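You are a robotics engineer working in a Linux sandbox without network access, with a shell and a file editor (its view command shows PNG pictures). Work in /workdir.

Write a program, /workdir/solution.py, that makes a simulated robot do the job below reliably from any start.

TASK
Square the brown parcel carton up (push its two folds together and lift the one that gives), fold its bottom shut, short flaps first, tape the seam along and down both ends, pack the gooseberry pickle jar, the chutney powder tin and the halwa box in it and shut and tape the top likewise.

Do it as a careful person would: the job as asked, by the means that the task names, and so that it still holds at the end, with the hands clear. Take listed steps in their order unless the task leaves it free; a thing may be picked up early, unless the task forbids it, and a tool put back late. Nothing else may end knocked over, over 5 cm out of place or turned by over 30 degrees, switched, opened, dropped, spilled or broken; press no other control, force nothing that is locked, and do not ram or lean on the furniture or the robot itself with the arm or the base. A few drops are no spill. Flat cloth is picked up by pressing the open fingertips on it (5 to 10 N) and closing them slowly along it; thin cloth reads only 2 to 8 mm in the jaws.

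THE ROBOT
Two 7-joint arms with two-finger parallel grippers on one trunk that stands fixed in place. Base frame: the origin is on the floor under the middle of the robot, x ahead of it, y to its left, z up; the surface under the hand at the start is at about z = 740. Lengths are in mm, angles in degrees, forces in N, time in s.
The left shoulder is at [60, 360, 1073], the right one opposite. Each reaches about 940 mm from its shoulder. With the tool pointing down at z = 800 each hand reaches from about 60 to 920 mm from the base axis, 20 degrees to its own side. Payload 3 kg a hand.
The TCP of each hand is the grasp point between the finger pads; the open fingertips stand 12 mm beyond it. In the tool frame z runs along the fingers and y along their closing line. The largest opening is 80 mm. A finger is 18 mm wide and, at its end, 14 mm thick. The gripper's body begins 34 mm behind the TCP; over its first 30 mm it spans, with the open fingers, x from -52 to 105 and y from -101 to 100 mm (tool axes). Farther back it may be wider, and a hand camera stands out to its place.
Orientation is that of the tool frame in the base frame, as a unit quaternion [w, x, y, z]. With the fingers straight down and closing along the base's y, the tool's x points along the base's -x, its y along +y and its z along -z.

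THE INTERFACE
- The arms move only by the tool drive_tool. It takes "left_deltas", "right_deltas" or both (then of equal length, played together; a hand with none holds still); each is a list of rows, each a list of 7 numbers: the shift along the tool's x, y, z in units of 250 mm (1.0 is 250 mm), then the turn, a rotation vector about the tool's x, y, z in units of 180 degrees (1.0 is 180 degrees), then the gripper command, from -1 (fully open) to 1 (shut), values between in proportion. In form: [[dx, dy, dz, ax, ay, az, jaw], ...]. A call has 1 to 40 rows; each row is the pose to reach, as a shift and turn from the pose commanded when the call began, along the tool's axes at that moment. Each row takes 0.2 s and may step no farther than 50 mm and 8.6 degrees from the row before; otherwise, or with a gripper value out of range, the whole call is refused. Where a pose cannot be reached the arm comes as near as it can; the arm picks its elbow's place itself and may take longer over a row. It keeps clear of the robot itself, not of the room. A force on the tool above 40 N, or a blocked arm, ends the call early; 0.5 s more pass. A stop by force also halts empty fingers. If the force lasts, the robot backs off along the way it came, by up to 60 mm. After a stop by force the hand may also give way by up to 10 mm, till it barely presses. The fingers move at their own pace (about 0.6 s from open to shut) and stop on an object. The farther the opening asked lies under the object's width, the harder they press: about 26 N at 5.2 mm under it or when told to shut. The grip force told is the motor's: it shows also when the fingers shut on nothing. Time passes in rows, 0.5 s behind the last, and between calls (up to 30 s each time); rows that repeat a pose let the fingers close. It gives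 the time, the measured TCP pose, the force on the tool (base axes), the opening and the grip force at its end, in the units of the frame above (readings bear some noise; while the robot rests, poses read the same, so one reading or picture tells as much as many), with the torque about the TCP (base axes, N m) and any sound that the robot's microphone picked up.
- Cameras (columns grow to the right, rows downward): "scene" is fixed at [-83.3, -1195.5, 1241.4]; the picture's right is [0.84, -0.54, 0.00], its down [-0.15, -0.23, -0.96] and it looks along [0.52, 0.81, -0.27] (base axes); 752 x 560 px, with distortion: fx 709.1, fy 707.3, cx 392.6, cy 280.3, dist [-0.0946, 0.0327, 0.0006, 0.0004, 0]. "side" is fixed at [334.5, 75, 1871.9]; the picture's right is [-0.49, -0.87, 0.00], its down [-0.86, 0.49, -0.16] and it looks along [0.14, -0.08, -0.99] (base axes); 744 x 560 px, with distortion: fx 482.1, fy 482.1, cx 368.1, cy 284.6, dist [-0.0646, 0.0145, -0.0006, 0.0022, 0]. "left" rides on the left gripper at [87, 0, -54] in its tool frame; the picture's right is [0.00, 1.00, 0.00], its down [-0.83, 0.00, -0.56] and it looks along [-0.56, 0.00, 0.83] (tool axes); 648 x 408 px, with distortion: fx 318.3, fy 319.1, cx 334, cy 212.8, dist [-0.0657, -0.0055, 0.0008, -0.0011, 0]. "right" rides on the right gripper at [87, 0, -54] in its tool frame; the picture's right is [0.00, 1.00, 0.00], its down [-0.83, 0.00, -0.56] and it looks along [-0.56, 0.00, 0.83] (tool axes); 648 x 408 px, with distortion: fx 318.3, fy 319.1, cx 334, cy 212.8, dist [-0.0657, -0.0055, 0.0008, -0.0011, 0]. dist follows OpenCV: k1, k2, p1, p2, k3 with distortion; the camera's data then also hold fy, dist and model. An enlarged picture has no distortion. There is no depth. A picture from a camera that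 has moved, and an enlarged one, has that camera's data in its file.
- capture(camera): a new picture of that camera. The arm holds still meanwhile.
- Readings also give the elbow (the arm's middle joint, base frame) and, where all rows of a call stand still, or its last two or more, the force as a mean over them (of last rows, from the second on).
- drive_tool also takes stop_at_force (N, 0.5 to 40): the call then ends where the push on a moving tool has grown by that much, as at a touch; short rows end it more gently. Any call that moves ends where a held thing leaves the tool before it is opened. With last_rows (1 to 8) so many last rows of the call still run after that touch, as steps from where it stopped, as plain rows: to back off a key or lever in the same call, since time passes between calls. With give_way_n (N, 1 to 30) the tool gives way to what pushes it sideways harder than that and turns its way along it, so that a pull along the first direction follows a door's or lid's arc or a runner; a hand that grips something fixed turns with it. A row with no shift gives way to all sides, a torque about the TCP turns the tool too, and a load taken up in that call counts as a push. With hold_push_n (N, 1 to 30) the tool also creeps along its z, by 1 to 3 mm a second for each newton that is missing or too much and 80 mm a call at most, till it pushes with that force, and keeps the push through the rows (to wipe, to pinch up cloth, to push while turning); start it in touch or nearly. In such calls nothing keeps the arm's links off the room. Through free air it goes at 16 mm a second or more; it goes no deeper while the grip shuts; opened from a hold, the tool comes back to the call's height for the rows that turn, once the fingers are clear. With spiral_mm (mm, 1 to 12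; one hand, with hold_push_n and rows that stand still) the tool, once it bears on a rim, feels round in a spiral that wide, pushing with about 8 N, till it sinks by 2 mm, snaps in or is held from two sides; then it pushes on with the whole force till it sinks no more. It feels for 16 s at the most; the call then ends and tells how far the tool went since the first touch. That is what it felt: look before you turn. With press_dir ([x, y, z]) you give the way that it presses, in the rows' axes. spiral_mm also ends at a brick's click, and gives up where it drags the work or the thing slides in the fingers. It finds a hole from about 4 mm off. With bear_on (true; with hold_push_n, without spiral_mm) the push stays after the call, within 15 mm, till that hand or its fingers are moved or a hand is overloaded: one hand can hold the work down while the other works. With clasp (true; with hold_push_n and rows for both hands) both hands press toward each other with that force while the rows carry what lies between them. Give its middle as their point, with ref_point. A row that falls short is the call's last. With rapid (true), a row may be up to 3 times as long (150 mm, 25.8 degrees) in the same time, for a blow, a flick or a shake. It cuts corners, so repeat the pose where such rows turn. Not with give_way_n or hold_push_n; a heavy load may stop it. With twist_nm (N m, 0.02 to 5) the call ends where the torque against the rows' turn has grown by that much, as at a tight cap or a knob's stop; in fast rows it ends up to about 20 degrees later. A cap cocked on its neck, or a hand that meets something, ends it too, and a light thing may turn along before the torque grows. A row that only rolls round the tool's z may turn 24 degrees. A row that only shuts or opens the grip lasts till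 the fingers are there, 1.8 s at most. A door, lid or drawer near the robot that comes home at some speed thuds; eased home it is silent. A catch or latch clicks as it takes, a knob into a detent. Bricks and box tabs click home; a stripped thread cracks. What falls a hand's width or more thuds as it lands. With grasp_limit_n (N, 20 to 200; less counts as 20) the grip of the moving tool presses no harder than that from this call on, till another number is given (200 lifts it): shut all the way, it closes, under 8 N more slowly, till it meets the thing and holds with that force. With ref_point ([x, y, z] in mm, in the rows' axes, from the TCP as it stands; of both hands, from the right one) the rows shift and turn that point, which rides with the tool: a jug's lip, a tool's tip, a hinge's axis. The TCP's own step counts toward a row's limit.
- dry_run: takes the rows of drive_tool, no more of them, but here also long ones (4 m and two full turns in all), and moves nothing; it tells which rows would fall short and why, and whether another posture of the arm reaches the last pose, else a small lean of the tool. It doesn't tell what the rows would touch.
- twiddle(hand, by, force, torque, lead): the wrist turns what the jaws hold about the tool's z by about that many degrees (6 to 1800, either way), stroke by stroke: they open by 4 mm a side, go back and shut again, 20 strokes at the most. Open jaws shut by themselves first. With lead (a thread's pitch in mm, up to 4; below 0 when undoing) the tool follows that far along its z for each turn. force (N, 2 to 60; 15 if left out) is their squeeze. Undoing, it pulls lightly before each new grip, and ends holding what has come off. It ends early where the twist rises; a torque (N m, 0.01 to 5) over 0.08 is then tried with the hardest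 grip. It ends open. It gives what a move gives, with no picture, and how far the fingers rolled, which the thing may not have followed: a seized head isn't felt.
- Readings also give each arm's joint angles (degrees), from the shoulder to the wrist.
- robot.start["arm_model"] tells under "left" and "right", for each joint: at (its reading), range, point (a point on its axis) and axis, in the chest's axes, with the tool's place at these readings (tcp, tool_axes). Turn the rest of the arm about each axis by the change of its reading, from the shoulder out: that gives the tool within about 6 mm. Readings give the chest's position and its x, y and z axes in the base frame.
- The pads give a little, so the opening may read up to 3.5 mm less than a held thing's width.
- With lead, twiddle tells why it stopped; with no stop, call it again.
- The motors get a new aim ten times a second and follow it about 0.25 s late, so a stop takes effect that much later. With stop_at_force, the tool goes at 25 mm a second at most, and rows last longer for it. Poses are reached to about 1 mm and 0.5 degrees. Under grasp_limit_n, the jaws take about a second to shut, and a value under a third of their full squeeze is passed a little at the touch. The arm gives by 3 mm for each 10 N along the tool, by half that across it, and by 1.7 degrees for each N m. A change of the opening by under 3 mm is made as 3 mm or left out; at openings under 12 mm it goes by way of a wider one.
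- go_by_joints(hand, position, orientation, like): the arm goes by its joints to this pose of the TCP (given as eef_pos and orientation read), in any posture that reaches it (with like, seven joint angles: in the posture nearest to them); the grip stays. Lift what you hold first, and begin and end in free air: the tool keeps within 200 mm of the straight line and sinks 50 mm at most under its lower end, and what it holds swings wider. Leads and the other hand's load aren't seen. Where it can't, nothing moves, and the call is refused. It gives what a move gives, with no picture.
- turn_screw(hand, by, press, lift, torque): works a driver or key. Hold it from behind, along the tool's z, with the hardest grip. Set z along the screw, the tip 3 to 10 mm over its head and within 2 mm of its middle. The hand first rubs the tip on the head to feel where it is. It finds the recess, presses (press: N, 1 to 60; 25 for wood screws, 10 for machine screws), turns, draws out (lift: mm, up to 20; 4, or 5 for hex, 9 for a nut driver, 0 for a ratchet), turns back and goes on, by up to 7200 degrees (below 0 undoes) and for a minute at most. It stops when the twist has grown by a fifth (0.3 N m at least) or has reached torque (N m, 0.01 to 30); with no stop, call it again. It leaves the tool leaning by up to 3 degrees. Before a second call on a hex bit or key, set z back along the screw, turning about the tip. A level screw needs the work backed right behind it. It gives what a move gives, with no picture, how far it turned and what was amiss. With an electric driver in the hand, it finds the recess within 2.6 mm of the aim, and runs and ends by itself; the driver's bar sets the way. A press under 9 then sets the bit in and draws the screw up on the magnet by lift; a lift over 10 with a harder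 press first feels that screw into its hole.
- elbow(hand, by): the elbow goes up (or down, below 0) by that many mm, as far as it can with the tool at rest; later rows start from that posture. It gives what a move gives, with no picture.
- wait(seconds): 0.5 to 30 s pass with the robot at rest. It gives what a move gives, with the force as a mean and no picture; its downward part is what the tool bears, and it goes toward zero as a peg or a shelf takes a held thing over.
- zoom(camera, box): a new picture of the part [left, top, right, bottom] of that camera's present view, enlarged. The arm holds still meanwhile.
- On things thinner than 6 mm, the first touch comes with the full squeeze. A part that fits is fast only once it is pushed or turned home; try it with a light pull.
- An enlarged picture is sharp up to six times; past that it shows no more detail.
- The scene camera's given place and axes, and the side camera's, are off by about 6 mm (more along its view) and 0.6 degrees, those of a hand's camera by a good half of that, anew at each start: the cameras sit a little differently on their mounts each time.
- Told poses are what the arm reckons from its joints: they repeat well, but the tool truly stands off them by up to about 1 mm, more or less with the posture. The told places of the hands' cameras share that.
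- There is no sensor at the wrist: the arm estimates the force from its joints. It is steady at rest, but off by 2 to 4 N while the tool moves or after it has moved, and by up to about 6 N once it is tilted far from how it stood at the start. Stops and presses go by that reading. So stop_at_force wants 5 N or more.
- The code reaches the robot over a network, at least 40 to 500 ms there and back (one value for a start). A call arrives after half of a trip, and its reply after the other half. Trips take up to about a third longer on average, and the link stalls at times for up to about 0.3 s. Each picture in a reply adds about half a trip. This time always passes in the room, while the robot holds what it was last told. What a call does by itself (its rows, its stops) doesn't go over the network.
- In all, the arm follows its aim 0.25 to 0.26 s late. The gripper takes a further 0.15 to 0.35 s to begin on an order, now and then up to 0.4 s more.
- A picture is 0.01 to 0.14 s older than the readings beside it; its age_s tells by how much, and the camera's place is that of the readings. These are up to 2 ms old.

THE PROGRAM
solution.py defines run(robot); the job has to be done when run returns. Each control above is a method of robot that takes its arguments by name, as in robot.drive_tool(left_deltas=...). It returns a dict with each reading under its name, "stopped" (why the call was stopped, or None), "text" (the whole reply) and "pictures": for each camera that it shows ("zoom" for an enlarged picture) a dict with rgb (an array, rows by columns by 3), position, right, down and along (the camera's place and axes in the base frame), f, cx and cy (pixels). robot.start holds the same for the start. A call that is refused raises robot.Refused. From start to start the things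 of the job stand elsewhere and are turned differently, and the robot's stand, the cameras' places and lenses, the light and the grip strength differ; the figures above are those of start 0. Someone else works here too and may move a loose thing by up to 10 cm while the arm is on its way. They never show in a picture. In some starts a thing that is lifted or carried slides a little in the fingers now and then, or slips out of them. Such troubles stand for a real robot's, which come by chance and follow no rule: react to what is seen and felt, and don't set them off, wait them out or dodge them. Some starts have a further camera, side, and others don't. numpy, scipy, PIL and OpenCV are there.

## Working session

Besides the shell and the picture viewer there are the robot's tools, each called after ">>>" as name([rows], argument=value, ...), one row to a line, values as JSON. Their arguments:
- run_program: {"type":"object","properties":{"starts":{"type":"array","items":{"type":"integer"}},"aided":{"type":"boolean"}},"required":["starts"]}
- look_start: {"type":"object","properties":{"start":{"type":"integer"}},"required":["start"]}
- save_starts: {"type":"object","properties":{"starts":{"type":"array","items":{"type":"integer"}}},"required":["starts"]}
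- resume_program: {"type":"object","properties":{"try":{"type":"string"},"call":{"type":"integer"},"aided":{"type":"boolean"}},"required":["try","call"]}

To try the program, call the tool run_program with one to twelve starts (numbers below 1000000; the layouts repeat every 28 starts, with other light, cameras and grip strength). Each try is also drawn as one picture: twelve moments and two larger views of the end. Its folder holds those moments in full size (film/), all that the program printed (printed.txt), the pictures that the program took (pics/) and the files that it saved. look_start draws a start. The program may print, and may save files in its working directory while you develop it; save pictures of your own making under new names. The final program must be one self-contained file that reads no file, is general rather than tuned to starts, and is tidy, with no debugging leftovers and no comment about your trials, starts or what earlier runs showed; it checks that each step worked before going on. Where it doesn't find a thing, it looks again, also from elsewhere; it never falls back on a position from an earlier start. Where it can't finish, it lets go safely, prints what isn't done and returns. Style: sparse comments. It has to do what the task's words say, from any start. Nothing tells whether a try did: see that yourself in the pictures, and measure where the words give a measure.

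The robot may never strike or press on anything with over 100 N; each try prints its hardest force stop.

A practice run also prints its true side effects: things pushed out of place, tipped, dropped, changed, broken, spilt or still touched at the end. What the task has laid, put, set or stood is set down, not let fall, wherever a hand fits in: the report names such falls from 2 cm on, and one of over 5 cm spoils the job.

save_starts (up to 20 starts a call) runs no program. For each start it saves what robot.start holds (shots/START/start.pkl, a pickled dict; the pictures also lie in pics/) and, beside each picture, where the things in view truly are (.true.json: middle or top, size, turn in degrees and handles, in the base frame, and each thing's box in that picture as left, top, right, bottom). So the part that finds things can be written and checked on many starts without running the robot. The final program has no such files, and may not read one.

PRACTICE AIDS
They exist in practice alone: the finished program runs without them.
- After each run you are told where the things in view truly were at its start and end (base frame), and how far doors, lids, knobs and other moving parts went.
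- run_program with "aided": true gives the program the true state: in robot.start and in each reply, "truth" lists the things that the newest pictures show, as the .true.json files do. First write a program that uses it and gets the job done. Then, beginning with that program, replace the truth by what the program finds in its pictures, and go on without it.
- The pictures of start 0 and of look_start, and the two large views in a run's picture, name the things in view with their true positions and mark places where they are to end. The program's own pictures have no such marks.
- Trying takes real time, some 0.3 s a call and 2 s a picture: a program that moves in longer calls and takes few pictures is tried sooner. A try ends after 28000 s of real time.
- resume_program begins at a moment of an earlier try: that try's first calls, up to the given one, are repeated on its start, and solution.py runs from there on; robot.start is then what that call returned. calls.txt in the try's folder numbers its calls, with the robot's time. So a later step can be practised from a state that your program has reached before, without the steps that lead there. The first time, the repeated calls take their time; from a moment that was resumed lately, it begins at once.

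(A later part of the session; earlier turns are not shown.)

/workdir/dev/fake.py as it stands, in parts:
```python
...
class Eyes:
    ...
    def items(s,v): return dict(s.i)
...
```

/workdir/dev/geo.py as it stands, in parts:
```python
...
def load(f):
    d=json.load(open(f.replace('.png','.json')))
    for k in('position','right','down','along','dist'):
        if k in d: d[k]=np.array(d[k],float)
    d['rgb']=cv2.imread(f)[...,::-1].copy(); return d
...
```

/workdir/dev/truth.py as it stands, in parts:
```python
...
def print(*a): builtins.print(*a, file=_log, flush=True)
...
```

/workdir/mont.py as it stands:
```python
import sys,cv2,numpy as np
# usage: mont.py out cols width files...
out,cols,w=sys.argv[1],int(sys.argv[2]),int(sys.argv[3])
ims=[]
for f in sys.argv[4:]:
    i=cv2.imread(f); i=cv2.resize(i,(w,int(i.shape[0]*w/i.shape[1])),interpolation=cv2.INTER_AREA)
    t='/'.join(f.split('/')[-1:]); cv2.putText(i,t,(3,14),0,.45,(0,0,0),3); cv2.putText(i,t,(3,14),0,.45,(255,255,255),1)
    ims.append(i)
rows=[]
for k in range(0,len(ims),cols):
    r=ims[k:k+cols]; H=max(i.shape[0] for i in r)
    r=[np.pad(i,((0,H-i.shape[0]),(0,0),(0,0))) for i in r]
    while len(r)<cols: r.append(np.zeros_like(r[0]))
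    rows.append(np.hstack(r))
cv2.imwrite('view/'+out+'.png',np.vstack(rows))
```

```bash
cd /workdir; python3 dev/sm.py 097
```

```text
## 097_start56  0#0 1#17 2#52 3#72 4#89 5#101 6#110 7#155 8#164 9#173 10#182 11#200 12#218 13#236 14#246 15#256 end#325 t760 real1090
 0: work (510.0,-120.0,231.2)
 1: #28 t59 drive 40 L[ 0.1 2.9 -0.4] 50 R[ 0.3 -3.2 0.1] 50 row 30 (left hand): LIMIT at 40 N (the reading | #32 t70 drive 26 L[ 0.8 -0.8 -0.6] 64 R[-0.3 1.1 -0.4] 64 heard: thud | #35 th17 ly s1 l4 q0.95 from(28.2,-21.4,7.1)
 2: #62 th36 ly s-16 l3 q0.95 from(87.3,0.6,0.3) err(-0.4,-2.6,-0.3)
 6: #120 MOVED blue tape  by[-191.  194.  383.] to[ 327. -160. 1152.] [988.0, 1317.0] | hold [ 18.3 178.   -0.1] 241 338 | #154 MOVED blue tape  by[ 160. -296. -383.] to[ 487. -456.  769.] [740.0, 798.0] | seam [0.8 0.8 0.8]
 10: #189 halwa ('(596.0,189.5,26.3)', (68)) ('(2.9,-3.1,-179.7)', 68.0) | #199 MOVED halwa box by[ -93. -299.   -1.] to[ 507. -111.  777.] [747.0, 807.0]
 11: #207 goose ('(514.3,350.7,-0.1)', (76)) ('(4.4,-4.0,153.9)', 76.0) | #217 MOVED gooseberry by[ -58. -505.   -1.] to[ 462. -156.  781.] [747.0, 815.0]
 12: #225 chutn ('(556.0,270.3,-0.2)', (78)) ('(3.1,-2.9,153.8)', 78.0) | #235 MOVED chutney po by[  -4. -340.   -1.] to[556. -71. 782.] [747.0, 817.0]
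 13: #246 th92 up s16 l-57 q0.77 from(-0.5,-0.0,0.2) err(0.8,-1.5,0.2)
 15: #262 t629 drive 17 L[ 1.3 0.9 -0.3] 29 R[ 1.8 1.5 -0.8] 0 heard: thud row 11 (right hand): the held thing left the tool; the comma | #268 MOVED blue tape  by[-23. -44.   0.] to[ 464. -500.  769.] [740.0, 798.0] | #268 gun (462.0,-502.2,-14.8) (-1.4,-2.7,0.2) | #273 t648 drive 20 L[0.9 1.2 0.9] 44 R[ 2.2 -0.4 0.4] 22 row 20 (right hand): LIMIT at 40 N (the readin | dry l14:meet 26/1 | #289 MOVED blue tape  by[-144.  331.  316.] to[ 323. -171. 1085.] [921.0, 1249.0] | hold [ 18.7 177.5  -0.2] 233 316 | #320 th93 up s88 l22 q0.76 from(-0.4,-4.0,-0.8) err(1.2,-1.3,0.3) | #320 th93 up s88 l22 q0.76 from(4.4,-0.4,1.1) err(1.2,-1.3,0.3) | #324 MOVED blue tape  by[ 196. -184. -316.] to[ 519. -355.  769.] [740.0, 798.0] | seam [0.8 0.7 0.6]
## 097_start57  0#0 1#17 2#54 3#64 4#82 5#94 6#103 7#152 8#161 9#173 10#182 11#200 12#218 13#236 14#246 15#256 end#595 t1228 real1863
 0: work (460.0,-110.0,238.0)
 1: #20 t31 drive 27 L[-0.4 -0.6 0.3] 80 R[-1.4 0.3 0. ] 80 row 8 (right hand): LIMIT at 40 N (the reading | #27 th1 ly s8 l5 q0.29 from(-42.6,-24.1,1.8) | #30 t53 drive 27 L[-0.9 -0.9 0.1] 80 R[-2.5 -0.6 3. ] 80 row 8 (right hand): LIMIT at 40 N (the reading | #37 th1 ly s8 l4 q0.28 from(-42.8,-24.5,2.0)
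 6: dry l15:meet 73/0 | #117 MOVED blue tape  by[-152.  344.  384.] to[ 308. -194. 1153.] [989.0, 1317.0] | hold [ 18.3 177.3   1. ] 246 342 | seam [0.8 0.8 0.9]
 7: #161 th93 ly s2 l2 q0.99 from(-7.3,1.8,-0.6) err(5.4,-1.5,0.0)
 9: #182 th93 up s-3 l-58 q0.80 from(1.8,4.8,-0.1) err(2.3,1.9,-0.0) | #182 th92 up s-3 l-57 q0.80 from(1.7,5.9,-0.2) err(2.5,0.8,0.0) | #182 th93 up s-3 l-58 q0.80 from(3.6,13.1,-12.1) err(2.3,1.9,-0.0) | #182 th79 up s-5 l-24 q0.31 from(-1.1,17.4,-10.0) err(-10.9,10.8,61.9)
 10: #189 halwa ('(594.4,187.2,-1.4)', (68)) ('(-3.6,1.2,-1.4)', 68.0) | #199 MOVED halwa box by[-136. -293.    3.] to[ 462. -107.  781.] [749.0, 812.0] | #200 th93 up s-3 l-58 q0.79 from(0.2,-0.9,-0.1) err(2.2,1.9,-0.0) | #200 th92 up s-13 l-57 q0.26 from(2.1,27.1,-10.2) err(0.1,2.7,-14.0)
 11: #207 goose ('(591.3,5.5,-0.1)', (76)) ('(-5.7,-0.5,-0.1)', 76.0) | #217 MOVED gooseberry by[-179. -161.    1.] to[ 418. -155.  783.] [748.0, 818.0] | #218 th92 up s-3 l-58 q0.80 from(-5.6,0.6,-0.6) err(2.4,1.5,-0.0) | #218 th98 up s-17 l-62 q0.24 from(5.7,16.1,-0.8) err(6.0,4.6,-29.8)
 12: #225 chutn ('(593.6,96.2,-0.0)', (78)) ('(-3.4,0.2,-0.0)', 78.0) | #235 MOVED chutney po by[-100. -159.    5.] to[497. -63. 788.] [752.0, 825.0] | #236 th92 up s-3 l-58 q0.81 from(-0.1,-0.1,-0.0) err(2.5,1.6,0.0) | #236 th92 up s-16 l-67 q0.27 from(-9.9,26.2,3.3) err(9.2,4.4,-51.3)
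 13: #246 th93 up s35 l-58 q0.82 from(0.3,0.1,0.4) err(2.2,1.8,-0.2) | #246 th91 up s-13 l-70 q0.22 from(-8.6,15.5,8.6) err(8.8,1.5,-54.4) | #246 th96 up s-23 l-64 q0.19 from(-4.6,12.2,3.5) err(11.3,5.5,-43.3)
 15: #260 MOVED blue tape  by[ 156. -347. -384.] to[ 464. -541.  769.] [740.0, 798.0] | #266 MOVED blue tape  by[-154.  342.  314.] to[ 310. -199. 1083.] [919.0, 1248.0] | hold [ 18.2 177.2   1.2] 240 329 | #297 t695 drive 30 L[-3.1 -2. 4. ] 54 R[-2.5 1.6 -2.7] 22 row 28 (left hand): LIMIT at 51 N (the reading | #308 MOVED gooseberry by[62. 39. -2.] to[ 480. -116.  781.] [747.0, 815.0] | #308 MOVED chutney po by[106. -78.  -6.] to[ 605. -142.  782.] [747.0, 817.0] | #308 MOVED halwa box by[ 74. -17.  -4.] to[ 534. -129.  777.] [747.0, 807.0] | #309 th83 up s81 l26 q0.49 from(-33.1,-52.2,-29.2) err(31.3,22.0,89.2) | #309 th92 up s82 l1 q0.81 from(-19.8,0.0,19.1) err(2.
## 097_start59  0#0 1#17 2#43 3#53 4#71 5#83 6#92 7#141 8#150 9#162 10#171 11#189 12#207 13#225 14#243 15#253 end#299 t772 real1099
 0: work (490.0,-140.0,233.5)
 6: dry l15:meet 63/0 | #104 MOVED blue tape  by[-254.  306.  384.] to[ 314. -197. 1153.] [989.0, 1318.0] | hold [ 18.5 180.1  -1.9] 229 350 | seam [0.8 0.7 0.9]
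 10: #178 halwa ('(584.7,193.2,117.5)', (68)) ('(-2.6,-2.4,179.5)', 68.0) | #188 MOVED halwa box by[ -99. -330.   -1.] to[ 489. -138.  777.] [747.0, 807.0]
 11: #196 goose ('(423.5,108.1,0.1)', (76)) ('(-3.6,-4.4,62.1)', 76.0) | #206 MOVED gooseberry by[  15. -282.   -1.] to[ 444. -175.  781.] [747.0, 815.0]
 12: #214 chutn ('(504.5,151.2,-0.0)', (78)) ('(-1.9,-3.0,62.0)', 78.0) | #224 MOVED chutney po by[  27. -243.   -1.] to[535. -92. 782.] [747.0, 817.0]
 15: #257 MOVED blue tape  by[ 252. -347. -384.] to[ 566. -544.  769.] [740.0, 798.0] | #263 MOVED blue tape  by[-250.  325.  313.] to[ 316. -219. 1082.] [918.0, 1247.0] | hold [ 18.2 179.7  -1.6] 238 346 | seam [0.8 0.7 0.6]
## 097_start60  0#0 1#17 2#42 3#52 4#61 5#73 6#82 7#130 8#139 9#148 10#157 11#175 12#211 13#230 14#240 15#250 end#299 t711 real1045
 0: work (530.0,-110.0,229.6)
 6: dry l16:meet 49/0 | #94 MOVED blue tape  by[-262.  288.  385.] to[ 332. -145. 1154.] [989.0, 1318.0] | hold [ 18.9 179.4  -0.2] 225 350 | seam [0.8 0.7 1. ]
 7: #139 th93 ly s1 l4 q0.98 from(-6.1,3.2,-1.4) err(3.7,-1.7,0.0)
 10: #164 halwa ('(589.5,295.2,144.5)', (68)) ('(-3.0,-1.9,-179.5)', 68.0) | #174 MOVED halwa box by[ -65. -406.   -1.] to[ 528. -111.  777.] [747.0, 807.0]
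 11: #182 goose ('(483.0,148.0,-0.0)', (76)) ('(-2.6,-3.2,36.0)', 76.0) | #186 t455 drive 22 L[-0.8 0.2 0.2] 44 R[-0.2 -0.6 0.6] 50 row 5 (left hand): the held thing left the tool; the commanded pose is n | #192 MOVED gooseberry by[-7.  9.  0.] to[480. 158. 782.] [748.0, 816.0] | inside goose 0.0 | #200 goose ('(476.1,157.6,0.0)', (76)) ('(-2.8,-2.7,38.0)', 76.0) | #210 MOVED gooseberry by[   1. -306.   -1.] to[ 481. -148.  781.] [747.0, 815.0]
 12: #229 MOVED chutney po by[  36. -291.   -1.] to[576. -69. 782.] [747.0, 817.0]
 14: #249 MOVED gooseberry by[-5. -9.  0.] to[ 476. -157.  781.] [747.0, 815.0] | #249 MOVED chutney po by[-7. -6.  0.] to[569. -75. 782.] [747.0, 817.0] | #249 MOVED halwa box by[-5. -8.  0.] to[ 523. -119.  777.] [747.0, 807.0]
 15: #254 MOVED blue tape  by[ 296. -330. -385.] to[ 628. -475.  769.] [740.0, 798.0] | dry l15:meet 83/0 | #263 MOVED blue tape  by[-294.  319.  300.] to[ 334. -156. 1069.] [904.0, 1233.0] | hold [ 18.9 196.8   1.1] 224 336 | seam [0.8 0.7 0.6]
## 097_start61  0#0 1#17 2#53 3#63 4#75 5#87 6#96 7#153 8#162 9#171 10#180 11#198 12#216 13#234 14#252 15#262 end#308 t789 real1128
 0: work (590.0,-110.0,226.0)
 1: #28 t67 drive 40 L[-1.4 1.8 3.3] 50 R[-1.5 -4.2 1.5] 50 row 33 (left hand): LIMIT at 40 N (the reading | #35 th68 ly s10 l4 q0.03 from(-25.7,6.3,-0.6) | #35 th14 ly s3 l2 q0.05 from(10.6,15.3,-11.0) | #35 th15 ly s-3 l1 q0.79 from(37.5,4.7,-3.0) | #35 th15 ly s-3 l1 q0.79 from(-2.7,4.2,3.0)
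 6: #102 t278 drive 17 L[-0.3 -0.4 0.4] 30 R[-1.1 0. 1.4] 0 row 7 (right hand): the held thing left the tool; the commanded pose is no | #108 MOVED blue tape  by[ 6. -8.  0.] to[ 587. -398.  769.] [740.0, 798.0] | dry l16:meet 32/0 | #116 MOVED blue tape  by[-225.  294.  384.] to[ 362. -104. 1153.] [989.0, 1317.0] | hold [ 18.6 179.5   1.1] 239 346 | seam [0.8 0.7 0.8]
 7: #162 th93 ly s2 l2 q0.97 from(-5.4,-44.5,-2.5) err(2.3,-0.8,-0.0)
 10: #197 MOVED halwa box by[ -23. -256.   -1.] to[ 592. -108.  777.] [747.0, 807.0]
 11: #215 MOVED gooseberry by[ -29. -466.   -1.] to[ 540. -145.  781.] [747.0, 815.0]
 12: #233 MOVED chutney po by[  51. -303.   -1.] to[643. -69. 782.] [747.0, 817.0]
 14: #262 th92 up s32 l38 q0.81 from(-0.4,-1.5,-0.4) err(-1.1,-0.3,0.5) | #262 th92 up s80 l17 q0.71 from(-0.5,-1.8,-0.4) err(-1.0,-0.1,0.5) | #262 th92 up s32 l38 q0.81 from(-0.4,-1.5,-0.4) err(-1.1,-0.3,0.5) | #262 th92 up s81 l13 q0.68 from(-0.5,-1.8,1.7) err(-1.0,-0.1,0.5)
 15: #266 MOVED blue tape  by[ 218. -327. -384.] to[ 580. -431.  769.] [740.0, 798.0] | #272 MOVED blue tape  by[-219.  326.  315.] to[ 361. -105. 1084.] [919.0, 1248.0] | hold [ 19.  178.2   0.2] 252 352 | #307 MOVED blue tape  by[ 218. -287. -315.] to[ 579. -392.  769.] [740.0, 798.0] | seam [0.8 0.7 0.6]
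## 097_start62  0#0 1#17 2#69 3#109 4#189 5#199 6#208 7#256 8#265 9#277 10#286 11#304 12#322 13#340 14#358 15#368 end#415 t1049 real1371
 0: work (500.0,-160.0,236.0)
 1: #28 t68 drive 40 L[-1.5 2.1 0.1] 50 R[-1.8 -2.2 1.3] 50 row 39 (left hand): LIMIT at 40 N (the reading | #35 th20 ly s3 l4 q0.98 from(17.2,2.0,0.0) | #62 t166 drive 40 L[-1.4 1.6 0.4] 50 R[-1.4 -2.7 0.8] 50 row 39 (left hand): LIMIT at 40 N (the reading | #66 t178 drive 26 L[-0.3 -0.5 1. ] 64 R[-1.3 -0.5 0.8] 64 heard: thud | #69 th24 ly s2 l-0 q0.97 from(2.1,-18.3,-23.8)
 2: #72 t190 drive 40 L[-1.6 0.3 2.1] 50 R[-1.3 -1.4 -0.1] 56 row 5 (left hand): LIMIT at 40 N (the readings | #78 MOVED halwa box by[-4. 15.  0.] to[440.  67. 778.] [748.0, 808.0] | #79 th53 ly s-40 l-8 q0.28 from(17.3,-1.5,-3.7) err(57.4,0.1,3.5) | #89 th34 ly s-27 l-1 q0.96 from(88.4,-0.2,-0.2) err(-0.9,0.6,-0.2) | #92 t258 drive 40 L[-2. 0.1 3.5] 50 R[-1. -0.2 1. ] 56 row 22 (left hand): LIMIT at 58 N (the reading | #99 th34 ly s1 l-1 q0.99 from(42.7,-1.2,0.2) err(-0.7,0.4,-0.1)
 3: dry l7:meet 8/0 | dry l7:meet 25/0 | dry l7:meet 12/0 | dry l7:meet 12/0 | dry l7:meet 9/0 | dry l7:meet 25/0 | Interrupted: no posture suits the work | #136 th54 up s-3 l-20 q0.09 from(-8.0,-5.5,-4.0) err(-144.6,-10.4,-46.1) | dry l7:meet 5/0 | dry l7:meet 25/0 | dry l7:meet 12/0 | dry l7:meet 12/0 | dry l7:meet 5/0 | Interrupted: a pose is out of reach | #160 th55 up s-5 l-14 q0.11 from(-5.1,-2.2,-7.6) err(-148.9,-10.3,-42.5) | dry l7:meet 3/0 | dry l7:meet 12/0 | dry l7:meet 12/0 | dry l7:meet 37/0 | dry l7:meet 5/0 | #179 t463 drive 4 L[ 0.1 -0.3 0.2] 40 R[-1.8 0. 0.5] 80 row 4 (left hand): the arm was blocked; the commanded pose is now the meas | dry l1:j4 at its 327/34
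 5: #208 th87 up s84 l6 q0.62 from(11.5,-2.1,1.1) err(-2.3,0.8,-0.5)
 6: dry l15:meet 110/0 | #221 MOVED blue tape  by[-160.  281.  381.] to[ 334. -254. 1150.] [986.0, 1315.0] | hold [ 18.3 179.7   0.7] 232 316 | seam [0.8 0.7 0.8]
 10: #293 halwa ('(437.5,69.0,140.6)', (68)) ('(3.2,0.1,-0.4)', 68.0) | #303 MOVED halwa box by[  63. -226.   -1.] to[ 503. -159.  777.] [747.0, 807.0]
 11: #311 goose ('(558.0,190.8,0.0)', (76)) ('(4.2,1.3,-139.0)', 76.0) | #321 MOVED gooseberry by[-107. -390.   -1.] to[ 455. -201.  781.] [747.0, 815.0]
 12: #329 chutn ('(500.9,122.5,0.1)', (78)) ('(2.6,0.2,-138.9)', 78.0) | #339 MOVED chutney po by[  39. -234.   -1.] to[ 542. -113.  782.] [747.0, 817.0]
 14: #367 MOVED gooseberry by[-2. -9.  0.] to[ 453. -210.  781.] [747.0, 815.0] | #367 MOVED halwa box by[-4. -7.  0.] to[ 499. -166.  777.] [747.0, 807.0]
 15: #372 MOVED blue tape  by[ 159. -303. -381.] to[ 493. -557.  769.] [740.0, 798.0] | #378 MOVED blue tape  by[-170.  315.  315.] to[ 323. -242. 1084.] [919.0, 1248.
## 097_start63  0#0 1#17 2#34 3#44 4#53 5#65 6#76 7#124 8#133 9#142 10#151 11#169 12#187 13#206 14#216 15#226 end#271 t687 real1004
 0: work (520.0,-110.0,234.4)
 5: dry l16:meet 14/0 | #76 th86 up s89 l28 q0.83 from(11.6,-2.7,0.3) err(-0.1,0.8,0.5)
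 6: dry l14:meet 29/1 | #89 MOVED blue tape  by[-288.  303.  385.] to[ 331. -160. 1154.] [990.0, 1318.0] | hold [ 18.7 178.8  -0.3] 227 348 | seam [0.8 0.7 1. ]
 10: #168 MOVED halwa box by[ -46. -320.   -1.] to[ 517. -107.  777.] [747.0, 807.0]
 11: #176 goose ('(732.8,160.7,-0.1)', (76)) ('(-1.2,2.9,-73.1)', 76.0) | #186 MOVED gooseberry by[-263. -314.   -1.] to[ 473. -153.  781.] [747.0, 815.0]
 12: #205 MOVED chutney po by[ -88. -251.   -1.] to[562. -64. 782.] [747.0, 817.0]
 13: #216 th93 up s55 l-56 q0.85 from(13.2,16.4,-10.1) err(1.3,-1.0,0.3) | #216 th95 up s-10 l-64 q0.16 from(4.0,22.3,6.1) err(6.1,-1.5,-51.9)
 14: #225 MOVED gooseberry by[ -3. -10.   0.] to[ 470. -163.  781.] [747.0, 815.0] | #225 MOVED chutney po by[-5. -7.  0.] to[557. -71. 782.] [747.0, 817.0] | #225 MOVED halwa box by[-3. -8.  0.] to[ 513. -115.  777.] [747.0, 807.0]
 15: #230 MOVED blue tape  by[ 288. -306. -385.] to[ 619. -466.  769.] [740.0, 798.0] | #236 MOVED blue tape  by[-289.  281.  315.] to[ 330. -185. 1084.] [920.0, 1248.0] | hold [ 18.7 178.7   0.5] 206 292 | seam [0.8 0.7 0.6]
## 097_start68  0#0 1#17 2#34 3#44 4#65 5#77 6#86 7#135 8#144 9#153 10#162 11#180 12#198 13#216 14#226 15#245 end#493 t1048 real1625
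 0: work (480.0,-140.0,235.0)
 6: dry l15:meet 35/0 | #98 MOVED blue tape  by[-198.  384.  384.] to[ 315. -204. 1153.] [988.0, 1317.0] | hold [ 18.3 179.   -1.8] 237 306 | seam [0.8 0.8 1. ]
 7: #143 MOVED gooseberry by[13. -3.  0.] to[632. -27. 782.] [748.0, 816.0] | #144 th92 ly s6 l0 q0.81 from(1.9,-7.8,-9.4) err(2.1,-3.7,0.3) | #144 th71 up s66 l43 q0.22 from(20.9,-5.8,-17.0) err(25.0,-38.0,-13.9) | #144 th92 ly s6 l0 q0.81 from(-12.6,-0.7,-3.4) err(2.1,-3.7,0.3) | #144 th87 up s66 l98 q0.31 from(-14.5,1.2,3.5) err(-2.6,-41.7,-6.4)
 10: #169 halwa ('(506.1,117.4,36.6)', (68)) ('(-2.6,1.3,-1.4)', 68.0) | #179 MOVED halwa box by[ -30. -256.   -1.] to[ 479. -138.  777.] [747.0, 807.0]
 11: #187 goose ('(627.8,-27.1,0.1)', (76)) ('(-3.4,2.4,-35.9)', 76.0) | #197 MOVED gooseberry by[-196. -155.   -1.] to[ 436. -182.  781.] [747.0, 815.0]
 12: #215 MOVED chutney po by[ -37. -140.   -1.] to[526. -94. 782.] [747.0, 817.0] | #216 th92 up s-13 l-55 q0.78 from(7.8,1.7,0.6) err(-0.7,-1.7,0.1) | #216 th92 up s-14 l-55 q0.79 from(-13.9,1.1,-21.4) err(-0.6,-1.7,0.1)
 13: #225 MOVED gooseberry by[-56. -78.   0.] to[ 381. -254.  781.] [747.0, 815.0] | #225 MOVED chutney po by[-54. -79.   0.] to[ 472. -173.  782.] [747.0, 817.0] | #225 MOVED halwa box by[-55. -78.   0.] to[ 426. -210.  777.] [747.0, 807.0] | #226 th93 up s-42 l-56 q0.82 from(-96.5,-2.5,1.6) err(-0.2,-1.6,-0.7) | #226 th91 up s19 l-55 q0.43 from(-62.2,-1.6,1.1) err(-34.5,-1.5,-0.1) | #226 th94 up s55 l-56 q0.84 from(-9.1,13.6,-23.1) err(0.6,-1.5,-0.0) | #226 th84 up s-8 l-48 q0.20 from(-1.9,-20.6,1.8) err(-0.7,12.4,-54.9)
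 14: #235 MOVED gooseberry by[-4. -8.  0.] to[ 377. -262.  781.] [747.0, 815.0] | #235 MOVED chutney po by[-7. -6.  0.] to[ 465. -179.  782.] [747.0, 817.0] | #235 MOVED halwa box by[-5. -8.  0.] to[ 421. -218.  777.] [747.0, 807.0] | #236 th104 up s105 l37 q0.76 from(5.4,-0.6,-2.3) err(-13.7,-0.7,1.0) | #236 th94 up s88 l18 q0.79 from(-8.7,-0.6,-1.5) err(0.3,-0.6,0.2) | #236 th104 up s105 l37 q0.76 from(13.7,-2.2,-0.3) err(-13.7,-0.7,1.0) | #236 th94 up s90 l19 q0.80 from(-0.3,-2.1,0.5) err(0.3,-0.6,0.2) | #244 MOVED chutney po by[-11.   9.   0.] to[ 454. -170.  782.] [747.0, 817.0] | #244 MOVED halwa box by[-12.   8.   0.] to[ 409. -210.  777.] [747.0, 807.0] | #245 th101 up s104 l38 q0.78 from(17.9,13.8,-6.8) err(-14.0,-0.7,1.0) | #245 th101 up s105 l32 q0.76 from(18.3,13.4,-7.1) err(-14.4,-0.5,1.3) | #245 th101 up s104 l38 q0.78 from(1.3,-1.8,-0.8) err(-14.1,-0.7,1.0) | #245 th101 up s107 l32 q0.76 from(16.8,-0.9,-1.1) err(-14.4,-0.5,1.3)
 15: #249 MOVED blue tape  by[ 200. -387. 
## 097_start69  0#0 1#17 2#42 3#54 4#71 5#83 6#94 7#141 8#150 9#159 10#168 11#186 12#204 13#222 14#238 15#248 end#296 t685 real1001
 0: work (570.0,-150.0,227.0)
 3: dry l40:the arm is str 9/0 | dry l40:the arm is str 11/0 | dry l40:the arm is str 11/0 | dry l40:the arm is str 11/0 | dry l40:the arm is str 11/0
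 5: dry l16:meet 21/0
 6: dry l16:meet 78/0 | #107 MOVED blue tape  by[-302.  308.  384.] to[ 353. -150. 1153.] [989.0, 1317.0] | hold [ 18.4 172.3  -0. ] 193 334 | seam [0.8 0.7 1. ]
 10: #175 halwa ('(670.8,212.2,120.6)', (68)) ('(-3.2,-3.0,179.6)', 68.0) | #185 MOVED halwa box by[-106. -362.   -1.] to[ 569. -151.  777.] [747.0, 807.0]
 11: #193 goose ('(514.0,121.0,0.1)', (76)) ('(-5.3,-4.9,59.1)', 76.0) | #203 MOVED gooseberry by[   0. -304.   -1.] to[ 521. -185.  781.] [747.0, 815.0]
 12: #211 chutn ('(592.8,166.7,0.0)', (78)) ('(-4.1,-3.5,59.0)', 78.0) | #221 MOVED chutney po by[  23. -274.   -1.] to[ 621. -109.  782.] [747.0, 817.0]
 15: #252 MOVED blue tape  by[ 334. -370. -384.] to[ 687. -520.  769.] [740.0, 798.0] | dry l15:meet 62/0 | #261 MOVED blue tape  by[-342.  359.  315.] to[ 345. -161. 1084.] [919.0, 1248.0] | hold [ 19.5 179.9  -1.9] 236 330 | seam [0.7 0.7 0.7]
## 097_start77  0#0 1#17 2#26 3#36 4#45 5#57 6#66 7#147 8#156 9#165 10#174 11#231 12#249 13#267 14#283 15#293 end#504 t1118 real1614
 0: work (510.0,-110.0,231.2)
 6: #76 MOVED blue tape  by[-196.  224.  381.] to[ 324. -156. 1150.] [986.0, 1314.0] | hold [ 18.5 179.8  -1.4] 226 322 | Interrupted: a pose is out of reach | #95 MOVED blue tape  by[ 165. -283. -381.] to[ 489. -439.  769.] [740.0, 798.0] | dry l14:meet 27/1 | #110 MOVED blue tape  by[-166.  282.  384.] to[ 323. -157. 1153.] [988.0, 1317.0] | hold [ 18.6 178.3  -1.7] 215 312 | #146 MOVED blue tape  by[ 167. -283. -384.] to[ 490. -440.  769.] [740.0, 798.0] | seam [0.8 0.8 0.8]
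 10: #185 t457 drive 27 L[-0.5 0.1 2.3] 36 R[0.7 0.1 1.2] 50 row 19 (left hand): the held thing left the tool; the commanded pose is no | #191 MOVED halwa box by[  27. -234.    2.] to[479. 107. 780.] [740.0, 820.0] | inside halwa 0.15 | #199 halwa None None | #206 halwa None None | #213 halwa ('(478.0,94.7,164.7)', (60)) ('(12.1,2.2,-90.3)', 80.0) | #220 halwa ('(483.2,103.5,165.0)', (60)) ('(2.3,5.0,-90.0)', 80.0) | #230 MOVED halwa box by[  17. -222.    5.] to[ 496. -115.  785.] [743.0, 827.0]
 11: #248 MOVED gooseberry by[-147. -419.   -1.] to[ 459. -170.  781.] [747.0, 815.0]
 12: #266 MOVED chutney po by[   3. -365.   -1.] to[532. -70. 782.] [747.0, 817.0]
 15: #303 MOVED blue tape  by[-156.  226.  315.] to[ 334. -214. 1084.] [920.0, 1248.0] | hold [ 18.8 178.6  -1.7] 208 320 | Interrupted: the roller has missed the carton | #344 MOVED gooseberry by[-153.  115.    0.] to[306. -54. 781.] [747.0, 815.0] | #344 MOVED chutney po by[-103.   -3.    0.] to[429. -72. 782.] [747.0, 817.0] | #344 MOVED halwa box by[-127.   54.    0.] to[369. -61. 785.] [743.0, 827.0] | #345 th83 up s36 l21 q0.03 from(2.1,33.9,-3.3) err(-100.7,38.9,66.4) | #345 th92 up s53 l35 q0.83 from(18.5,9.6,36.4) err(2.4,-2.1,0.7) | #354 MOVED blue tape  by[ 183. -166. -315.] to[ 517. -380.  769.] [740.0, 798.0] | dry r3:j4 at its 140/0 | dry r2:j3, 4 at  18/0 | dry r2:j3, 4 at  18/0 | dry r2:j3, 4 at  18/0 | dry r2:j3, 4 at  18/0 | dry r2:j3, 4 at  18/0 | #369 MOVED blue tape  by[-178.  188.  384.] to[ 339. -192. 1153.] [988.0, 1317.0] | hold [ 17.5 172.6  -0.8] 162 162 | #384 REFUSED drive_tool: row 1 steps farther than a row can; nothing moved  [] [] | Interrupted: row 1 steps farther than a row can; nothing moved | dry r1:j5, 6 at  358/97 | #399 th92 up s24 l80 q0.98 from(-1.3,-1.0,0.3) err(4.0,-0.9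,0.2) | seam [0.8 0.6 0. ] | #408 MOVED blue tape  by[ 180. -188. -384.] to[ 519. -380.  769.] [740.0, 798.0] | dry r2:j3, 4 at  19/0 | dry r2:j3, 4 at  20/0 | dry r2:j3, 4 at  20/0 | dry r2:j3, 4 at  20/0 | dry r2:j3, 4 at  20/0 | dry r2:j3, 4 at  20/0 | Interrupted: no posture suits t
## 097_start81  0#0 1#17 2#34 3#44 4#61 5#73 6#84 7#129 8#138 9#147 10#156 11#174 12#192 13#210 14#220 15#230 end#286 t702 real1012
 0: work (580.0,-120.0,226.5)
 5: dry l16:meet 36/0 | #84 th86 up s83 l33 q0.84 from(8.9,-0.9,0.2) err(1.2,-1.1,0.4)
 6: #88 gun (637.7,-525.0,5.6) (-3.5,-1.7,-0.4) | #94 MOVED blue tape  by[-288.  412.  385.] to[ 353. -111. 1154.] [990.0, 1318.0] | hold [ 18.2 186.   -2.5] 201 316 | seam [0.8 0.7 1. ]
 10: #173 MOVED halwa box by[ -77. -233.   -1.] to[ 576. -116.  777.] [747.0, 807.0]
 11: #181 goose ('(823.3,164.6,0.0)', (76)) ('(-0.3,3.9,-106.0)', 76.0) | #191 MOVED gooseberry by[-299. -320.   -1.] to[ 528. -154.  781.] [747.0, 815.0]
 12: #199 chutn ('(737.4,140.7,0.0)', (78)) ('(0.4,2.6,-106.0)', 78.0) | #209 MOVED chutney po by[-114. -217.   -1.] to[626. -76. 782.] [747.0, 817.0]
 14: #229 MOVED gooseberry by[-5. -8.  0.] to[ 523. -162.  781.] [747.0, 815.0] | #229 MOVED chutney po by[-7. -6.  0.] to[619. -82. 782.] [747.0, 817.0] | #229 MOVED halwa box by[-5. -7.  0.] to[ 571. -123.  777.] [747.0, 807.0]
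 15: #234 MOVED blue tape  by[ 287. -415. -385.] to[ 640. -526.  769.] [740.0, 798.0] | #234 gun (636.9,-527.8,5.8) (-3.3,-1.4,-0.2) | dry l15:meet 34/0 | dry l15:meet 41/0 | dry l15:meet 34/0 | dry l15:meet 34/0 | #248 MOVED blue tape  by[-284.  392.  299.] to[ 356. -134. 1068.] [904.0, 1232.0] | hold [ 18.5 197.5  -1.3] 225 310 | seam [0.8 0.7 0.7]
## 097_start82  0#0 1#17 2#42 3#52 4#81 5#93 6#104 7#153 8#162 9#171 10#180 11#198 12#216 13#234 14#244 15#254 end#304 t793 real1110
 0: work (560.0,-160.0,227.5)
 3: dry l40:the arm is str 11/0 | dry l40:the arm is str 20/0 | dry l40:the arm is str 11/0 | dry l40:the arm is str 11/0 | dry l40:the arm is str 21/0
 5: dry l16:meet 38/0
 6: dry l15:meet 46/0 | #118 MOVED blue tape  by[-370.  373.  385.] to[ 350. -157. 1154.] [989.0, 1318.0] | hold [ 18.2 180.8   3.2] 194 302 | seam [0.8 0.6 1. ]
 10: #187 halwa ('(808.2,60.2,98.3)', (68)) ('(-3.4,-1.4,-179.7)', 68.0) | #197 MOVED halwa box by[-252. -217.   -1.] to[ 558. -160.  777.] [747.0, 807.0]
 11: #215 MOVED gooseberry by[-115. -232.   -1.] to[ 516. -200.  781.] [747.0, 815.0]
 12: #223 chutn ('(719.2,47.4,0.0)', (78)) ('(-3.6,-1.3,82.0)', 78.0) | #233 MOVED chutney po by[-106. -162.   -1.] to[ 615. -118.  782.] [747.0, 817.0]
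 15: #258 MOVED blue tape  by[ 371. -377. -385.] to[ 721. -534.  769.] [740.0, 798.0] | dry l15:meet 60/0 | #268 MOVED blue tape  by[-374.  362.  316.] to[ 347. -172. 1085.] [920.0, 1249.0] | hold [ 18.8 179.1   1.9] 221 310 | seam [0.7 0.7 1.1]
```

```bash
cd /workdir && for s in 56 61 62 57; do echo "## $s"; sed -n '/== 1 /,/== 3 /p' runs/097_start$s/log.txt | cut -c1-250 | grep -v '^$' | head -24; done; ls runs/097_start56 runs/097_start56/pics | head -40; sed -n 26,34p runs/097_start56/calls.txt | cut -c1-600
```

```text
## 56
== 1 push the carton open #17 t20 real39
  #25 fit (453.9,8.2,276.3) th2 ly s3 l1 q0.99 from(-1.7,1.3,-0.3)
   #28 t59 drive  40 L[ 0.1  2.9 -0.4] 50 R[ 0.3 -3.2  0.1] 50  stopped in row 30 (left hand): the force on the tool passed its limit at 40 N (the reading
Interrupted: stopped in row 30 (left hand): the force on the tool passed its limit at 40 N (the readings are from after the stop); the commanded pose is now the measured one
   #32 t70 drive  26 L[ 0.8 -0.8 -0.6] 64 R[-0.3  1.1 -0.4] 64 heard: thud 
  #35 fit (482.2,-23.6,269.2) th17 ly s1 l4 q0.95 from(28.2,-21.4,7.1)
  #43 fit (455.8,12.1,275.8) th5 ly s2 l2 q0.97 from(2.0,-1.0,0.2)
  #52 fit (461.8,-51.7,275.9) th33 ly s1 l3 q0.99 from(-4.1,0.5,-0.1) err(-0.0,-2.5,-0.3) true th32 ly bb=0 lb=-1 rb=0
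== 2 square the carton #52 t124 real206
  #62 fit (460.4,-39.5,275.7) th36 ly s-16 l3 q0.95 from(87.3,0.6,0.3) err(-0.4,-2.6,-0.3) true th35 ly bb=0 lb=-1
  #72 fit (469.0,-117.5,275.8) th63 ly s-0 l-3 q0.95 from(-3.5,-0.9,-0.1) err(0.4,-2.0,-0.1) true th63 ly bb=0 bt=0 lb=-1 lt=-1 rb=0
== 3 stand the carton on its top #72 t192 real274
## 61
== 1 push the carton open #17 t24 real52
  #25 fit (481.6,-40.2,269.3) th2 ly s6 l4 q0.99 from(-0.1,-11.6,0.7)
   #28 t67 drive  40 L[-1.4  1.8  3.3] 50 R[-1.5 -4.2  1.5] 50  stopped in row 33 (left hand): the force on the tool passed its limit at 40 N (the reading
Interrupted: stopped in row 33 (left hand): the force on the tool passed its limit at 40 N (the readings are from after the stop); the commanded pose is now the measured one
  #35 fit (474.5,-125.9,269.9) th68 ly s10 l4 q0.03 from(-25.7,6.3,-0.6)
  #35 fit (464.6,-32.5,280.3) th14 ly s3 l2 q0.05 from(10.6,15.3,-11.0)
  #35 fit (604.6,1.8,288.3) th15 ly s-3 l1 q0.79 from(37.5,4.7,-3.0)
  #35 fit (604.5,1.9,288.3) th15 ly s-3 l1 q0.79 from(-2.7,4.2,3.0)
  #44 fit (472.0,-40.3,270.9) th5 ly s5 l9 q0.99 from(-0.4,-2.0,-0.9)
  #53 fit (472.0,-103.9,271.0) th31 ly s9 l16 q0.95 from(-3.5,1.0,-0.1) err(-0.0,0.8,-0.0) true th31 ly bb=-1 bt=0 lb=-0 rb=1
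== 2 square the carton #53 t140 real207
  #63 fit (476.2,-184.5,271.1) th63 ly s2 l16 q0.95 from(-5.7,-2.8,-0.1) err(-0.1,1.2,-0.0) true th63 ly bb=-1 bt=0 lb=-0 rb=1
== 3 stand the carton on its top #63 t177 real245
## 62
== 1 push the carton open #17 t24 real42
  #25 fit (514.3,-159.0,262.0) th3 ly s4 l1 q0.96 from(0.9,0.8,-0.0)
   #28 t68 drive  40 L[-1.5  2.1  0.1] 50 R[-1.8 -2.2  1.3] 50  stopped in row 39 (left hand): the force on the tool passed its limit at 40 N (the reading
Interrupted: stopped in row 39 (left hand): the force on the tool passed its limit at 40 N (the readings are from after the stop); the commanded pose is now the measured one
  #35 fit (506.3,-201.1,262.0) th20 ly s3 l4 q0.98 from(17.2,2.0,0.0)
  #43 fit (515.8,-155.7,262.0) th6 ly s3 l1 q0.96 from(4.4,-0.2,0.0)
  #51 fit (514.9,-158.0,262.0) th5 ly s4 l1 q0.97 from(2.0,0.4,-0.0)
  #59 fit (515.3,-158.1,262.1) th5 ly s4 l1 q0.99 from(1.9,-0.1,-0.1)
   #62 t166 drive  40 L[-1.4  1.6  0.4] 50 R[-1.4 -2.7  0.8] 50  stopped in row 39 (left hand): the force on the tool passed its limit at 40 N (the reading
Interrupted: stopped in row 39 (left hand): the force on the tool passed its limit at 40 N (the readings are from after the stop); the commanded pose is now the measured one
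   #66 t178 drive  26 L[-0.3 -0.5  1. ] 64 R[-1.3 -0.5  0.8] 64 heard: thud 
  #69 fit (524.1,-210.5,285.8) th24 ly s2 l-0 q0.97 from(2.1,-18.3,-23.8)
== 2 square the carton #69 t179 real258
   #72 t190 drive  40 L[-1.6  0.3  2.1] 50 R[-1.3 -1.4 -0.1] 56  stopped in row 5 (left hand): the force on the tool passed its limit at 40 N (the readings
Interrupted: stopped in row 5 (left hand): the force on the tool passed its limit at 40 N (the readings are from after the stop); the commanded pose is now the measured one
   #78 MOVED halwa box by[-4. 15.  0.] to[440.  67. 778.] [748.0, 808.0]
  #79 fit (540.2,-265.9,289.5) th53 ly s-40 l-8 q0.28 from(17.3,-1.5,-3.7) err(57.4,0.1,3.5) true th24 ly bb=-1 lb=0
  #79 fit (524.2,-210.7,285.9) th24 ly s1 l-1 q0.97 from(-0.2,-0.0,-0.0) err(-0.0,-0.1,-0.2) true th24 ly bb=-1 lb=0
  #89 fit (520.4,-197.9,286.1) th34 ly s-27 l-1 q0.96 from(88.4,-0.2,-0.2) err(-0.9,0.6,-0.2) true th34 ly bb=-1 lb=0 lt=-1
   #92 t258 drive  40 L[-2.   0.1  3.5] 50 R[-1.  -0.2  1. ] 56  stopped in row 22 (left hand): the force on the tool passed its limit at 58 N (the reading
Interrupted: stopped in row 22 (left hand): the force on the tool passed its limit at 58 N (the readings are from after the stop); the commanded pose is now the measured one
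  #99 fit (530.6,-228.6,285.9) th34 ly s1 l-1 q0.99 from(42.7,-1.2,0.2) err(-0.7,0.4,-0.1) true th33 ly bb=-1 lb=0 rb=1
  #109 fit (550.9,-305.0,285.9) th63 ly s2 l1 q0.99 from(-4.0,1.4,-0.1) err(-0.7,-0.1,-0.3) true th63 ly bb=-1 bt=1 lb=0 lt=-1 rb=1
== 3 stand the carton on its top #109 t308 real393
## 57
== 1 push the carton open #17 t19 real32
   #20 t31 drive  27 L[-0.4 -0.6  0.3] 80 R[-1.4  0.3  0. ] 80  stopped in row 8 (right hand): the force on the tool passed its limit at 40 N (the reading
Interrupted: stopped in row 8 (right hand): the force on the tool passed its limit at 40 N (the readings are from after the stop); the commanded pose is now the measured one
  #27 fit (462.8,-193.3,268.2) th1 ly s8 l5 q0.29 from(-42.6,-24.1,1.8)
  #27 fit (390.4,-190.3,267.5) th3 ly s3 l1 q0.97 from(-0.1,-0.2,-0.1)
   #30 t53 drive  27 L[-0.9 -0.9  0.1] 80 R[-2.5 -0.6  3. ] 80  stopped in row 8 (right hand): the force on the tool passed its limit at 40 N (the reading
Interrupted: stopped in row 8 (right hand): the force on the tool passed its limit at 40 N (the readings are from after the stop); the commanded pose is now the measured one
  #37 fit (463.0,-193.6,268.0) th1 ly s8 l4 q0.28 from(-42.8,-24.5,2.0)
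  #37 fit (390.5,-190.4,267.4) th3 ly s3 l1 q0.97 from(-0.1,-0.1,0.1)
  #45 fit (437.9,-151.9,269.4) th3 ly s4 l1 q0.97 from(-1.9,2.1,0.6)
  #54 fit (436.2,-215.8,269.5) th36 ly s1 l3 q0.98 from(-4.0,1.1,-0.1) err(2.4,-2.1,0.0) true th34 ly bb=0 bt=0 lb=0 rb=-0
== 2 square the carton #54 t118 real196
  #64 fit (436.1,-296.0,269.4) th64 ly s0 l-1 q0.96 from(-5.1,-0.7,0.1) err(2.8,-1.1,0.0) true th64 ly bb=0 bt=0 lb=0 rb=-0
== 3 stand the carton on its top #64 t151 real230
runs/097_start56:
calls.txt
film
film.png
log.txt
pics
printed.txt
qlog.pkl
shots2.pkl
solution.py
state0.pkl
state1.pkl
state10.pkl
state11.pkl
state12.pkl
state13.pkl
state14.pkl
state15.pkl
state2.pkl
state3.pkl
state4.pkl
state5.pkl
state6.pkl
state7.pkl
state8.pkl
state9.pkl

runs/097_start56/pics:
000_left.json
000_left.png
000_right.json
000_right.png
000_scene.json
000_scene.png
000_side.json
000_side.png
003_left.json
003_left.png
004_right.json
004_right.png
26 46.4 s dry_run
27 53.0 s drive_tool
28 59.4 s drive_tool
29 61.6 s drive_tool
30 63.8 s drive_tool
31 63.9 s dry_run
32 69.7 s drive_tool
33 70.8 s wait
34 70.8 s capture
```

```bash
cd /workdir && cat > dev/q.py <<'E'
import pickle,sys,glob,numpy as np
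np.set_printoptions(precision=1,suppress=True,linewidth=200)
d=glob.glob(f'/workdir/runs/{sys.argv[1]}_start{sys.argv[2]}')[0]
Q=pickle.load(open(d+'/qlog.pkl','rb'))
calls=[l.split() for l in open(d+'/calls.txt') if l.split()[-1] in('drive_tool','go_by_joints')]
a,b=int(sys.argv[3]),int(sys.argv[4])
for c,(name,k,r) in zip(calls,Q):
    if a<=int(c[0])<=b:
        print(c[0],c[1],name[:5],{x:y for x,y in k.items() if 'deltas' not in x and x not in('position','orientation','like','press_dir')},[len(k[x]) for x in k if 'deltas' in x],(r['stopped'] or '')[:40])
        for h in('left','right'):
            if h+'_deltas' in k or k.get('hand')==h: print('    ',h[0],np.array(r[h+'_eef_pos']),np.array(r[h+'_joint angles']).round())
E
python3 dev/q.py 097 57 18 40; python3 dev/q.py 097 56 27 30;python3 dev/q.py 097 61 27 30; python3 dev/q.py 097 62 27 30; ls runs/097_start62/film; python3 mont.py a 4 480 runs/097_start62/film/*.png 2>/dev/null
```

```text
19 29.0 drive {} [20] 
     r [ 387.3 -262.3  871.3] [ 13. -10.   4. 167.   1.  23.  19.]
20 31.1 drive {} [27] stopped in row 8 (right hand): the force
     r [ 387.3 -262.6  764.6] [ 15.  16.  -0. 163.  -6.   1.  24.]
21 32.9 drive {} [6, 6] 
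     l [ 304.7  -70.  1216.5] [ 45. -12.  13. 111.   3.  82. -32.]
     r [ 387.4 -262.8  804.2] [ 12.   6.   4. 166.  -4.   8.  22.]
22 35.0 drive {} [7, 7] 
     l [ 304.7  -69.9 1216.5] [ 45. -12.  13. 111.   3.  82. -32.]
     r [ 387.7 -262.6 1010. ] [ 12. -33.   5. 160.   3.  53.  17.]
24 38.6 drive {} [14, 14] 
     l [ 356.7  -29.9 1216.1] [ 42. -13.   9. 112.   2.  82. -39.]
     r [ 357.4 -410.  1215.5] [ 26. -52. -22. 137. -18.  92. -79.]
29 50.7 drive {} [20] 
     r [ 387.8 -259.6  872.3] [ 15. -10.   3. 166.   0.  24.  19.]
30 52.8 drive {} [27] stopped in row 8 (right hand): the force
     r [ 387.5 -259.9  764.7] [ 16.  16.  -0. 163.  -5.   1.  23.]
31 54.6 drive {} [6, 6] 
     l [ 356.9  -29.7 1216.1] [ 42. -13.   9. 112.   2.  82. -39.]
     r [ 387.8 -259.6  804.5] [ 14.   6.   3. 165.  -3.   8.  22.]
32 56.7 drive {} [7, 7] 
     l [ 357.1  -29.6 1216. ] [ 42. -13.   9. 112.   2.  82. -39.]
     r [ 388.4 -259.6 1009.2] [ 14. -33.   3. 160.   2.  52.  18.]
34 60.3 drive {} [14, 14] 
     l [ 356.7  -29.9 1216.1] [ 42. -13.   9. 112.   2.  82. -39.]
     r [ 357.6 -409.4 1216.3] [ 29. -52. -24. 137. -18.  93. -77.]
39 71.6 drive {} [20] 
     r [ 387.6 -261.5  872. ] [ 17. -10.  -0. 167.  -0.  23.  20.]
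40 77.7 drive {} [27] 
     r [ 440.  -221.1  871.5] [ 21.  -1.  -1. 156.  -1.  25.  21.]
27 53.0 drive {} [30, 30] 
     l [441.3 130.3 872.8] [  3.   4.  28. 151.  13.  21. 115.]
     r [ 481.5 -250.3  872.2] [ -5.   4.  19. 150.  -3.  27. 100.]
28 59.4 drive {} [40, 40] stopped in row 30 (left hand): the force
     l [443.7 108.1 753.2] [ 32.  27.   5. 143.  33.   6. 100.]
     r [ 478.5 -220.7  842.8] [ 14.   9.   4. 149.  -1.  22. 102.]
29 61.6 drive {} [6, 6] 
     l [442.8 113.4 792. ] [ 35.  19.   0. 146.  30.  11. 103.]
     r [ 478.7 -219.9  883.4] [ 14.   2.   4. 149.   0.  29. 102.]
30 63.8 drive {} [8, 8] 
     l [ 443.5  113.7 1009.6] [ 19. -14.  12. 144.  12.  45. 119.]
     r [ 479.4 -220.9 1010. ] [ 14. -14.   4. 143.   1.  50. 101.]
27 59.9 drive {} [29, 29] 
     l [481.2  81.4 873.2] [  3.  13.  29. 139.   2.  25. 118.]
     r [ 479.2 -300.6  873. ] [  0.   1.   8. 152.  -0.  26.  99.]
28 67.2 drive {} [40, 40] stopped in row 33 (left hand): the force
     l [480.6  48.3 754.1] [ 21.  33.  16. 133.  32.   8.  92.]
     r [ 479.4 -270.3  857.7] [ 10.   5.   2. 151.  -0.  24. 103.]
29 69.6 drive {} [6, 6] 
     l [481.3  59.2 792.3] [ 21.  26.  15. 136.  32.  12.  92.]
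     r [ 479.8 -270.3  897.3] [ 10.  -2.   2. 151.   0.  31. 103.]
30 72.0 drive {} [8, 8] 
     l [ 480.9   58.7 1009.6] [ 22.  -4.  10. 135.  21.  42. 108.]
     r [ 480.3 -271.3 1010.1] [ 10. -16.   2. 146.   1.  50. 102.]
27 59.9 drive {} [30, 30] 
     l [532.  -37.9 873.2] [ 37.  26.   2. 116.  10.  35. 113.]
     r [ 477.7 -416.6  873.1] [-16.   1.   8. 152.  -0.  26.  90.]
28 68.4 drive {} [40, 40] stopped in row 39 (left hand): the force
     l [524.2 -92.6 755.9] [ 22.  46.  22. 109.  42.  16.  78.]
     r [ 483.1 -382.1  877.3] [-10.   1.   7. 152.  -0.  27.  95.]
29 70.8 drive {} [6, 6] 
     l [527.  -72.5 790.1] [ 20.  40.  23. 114.  43.  18.  78.]
     r [ 483.  -381.5  917.2] [-10.  -6.   7. 151.   1.  34.  94.]
30 73.3 drive {} [8, 8] 
     l [ 527.3  -71.7 1009.9] [ 22.  14.  18. 116.  35.  40.  96.]
     r [ 483.1 -382.  1010.1] [-10. -17.   7. 147.   3.  50.  93.]
00_0s.png
01_47s.png
02_74s.png
03_109s.png
04_166s.png
05_245s.png
06_307s.png
07_430s.png
08_612s.png
09_813s.png
10_913s.png
11_1050s.png
```

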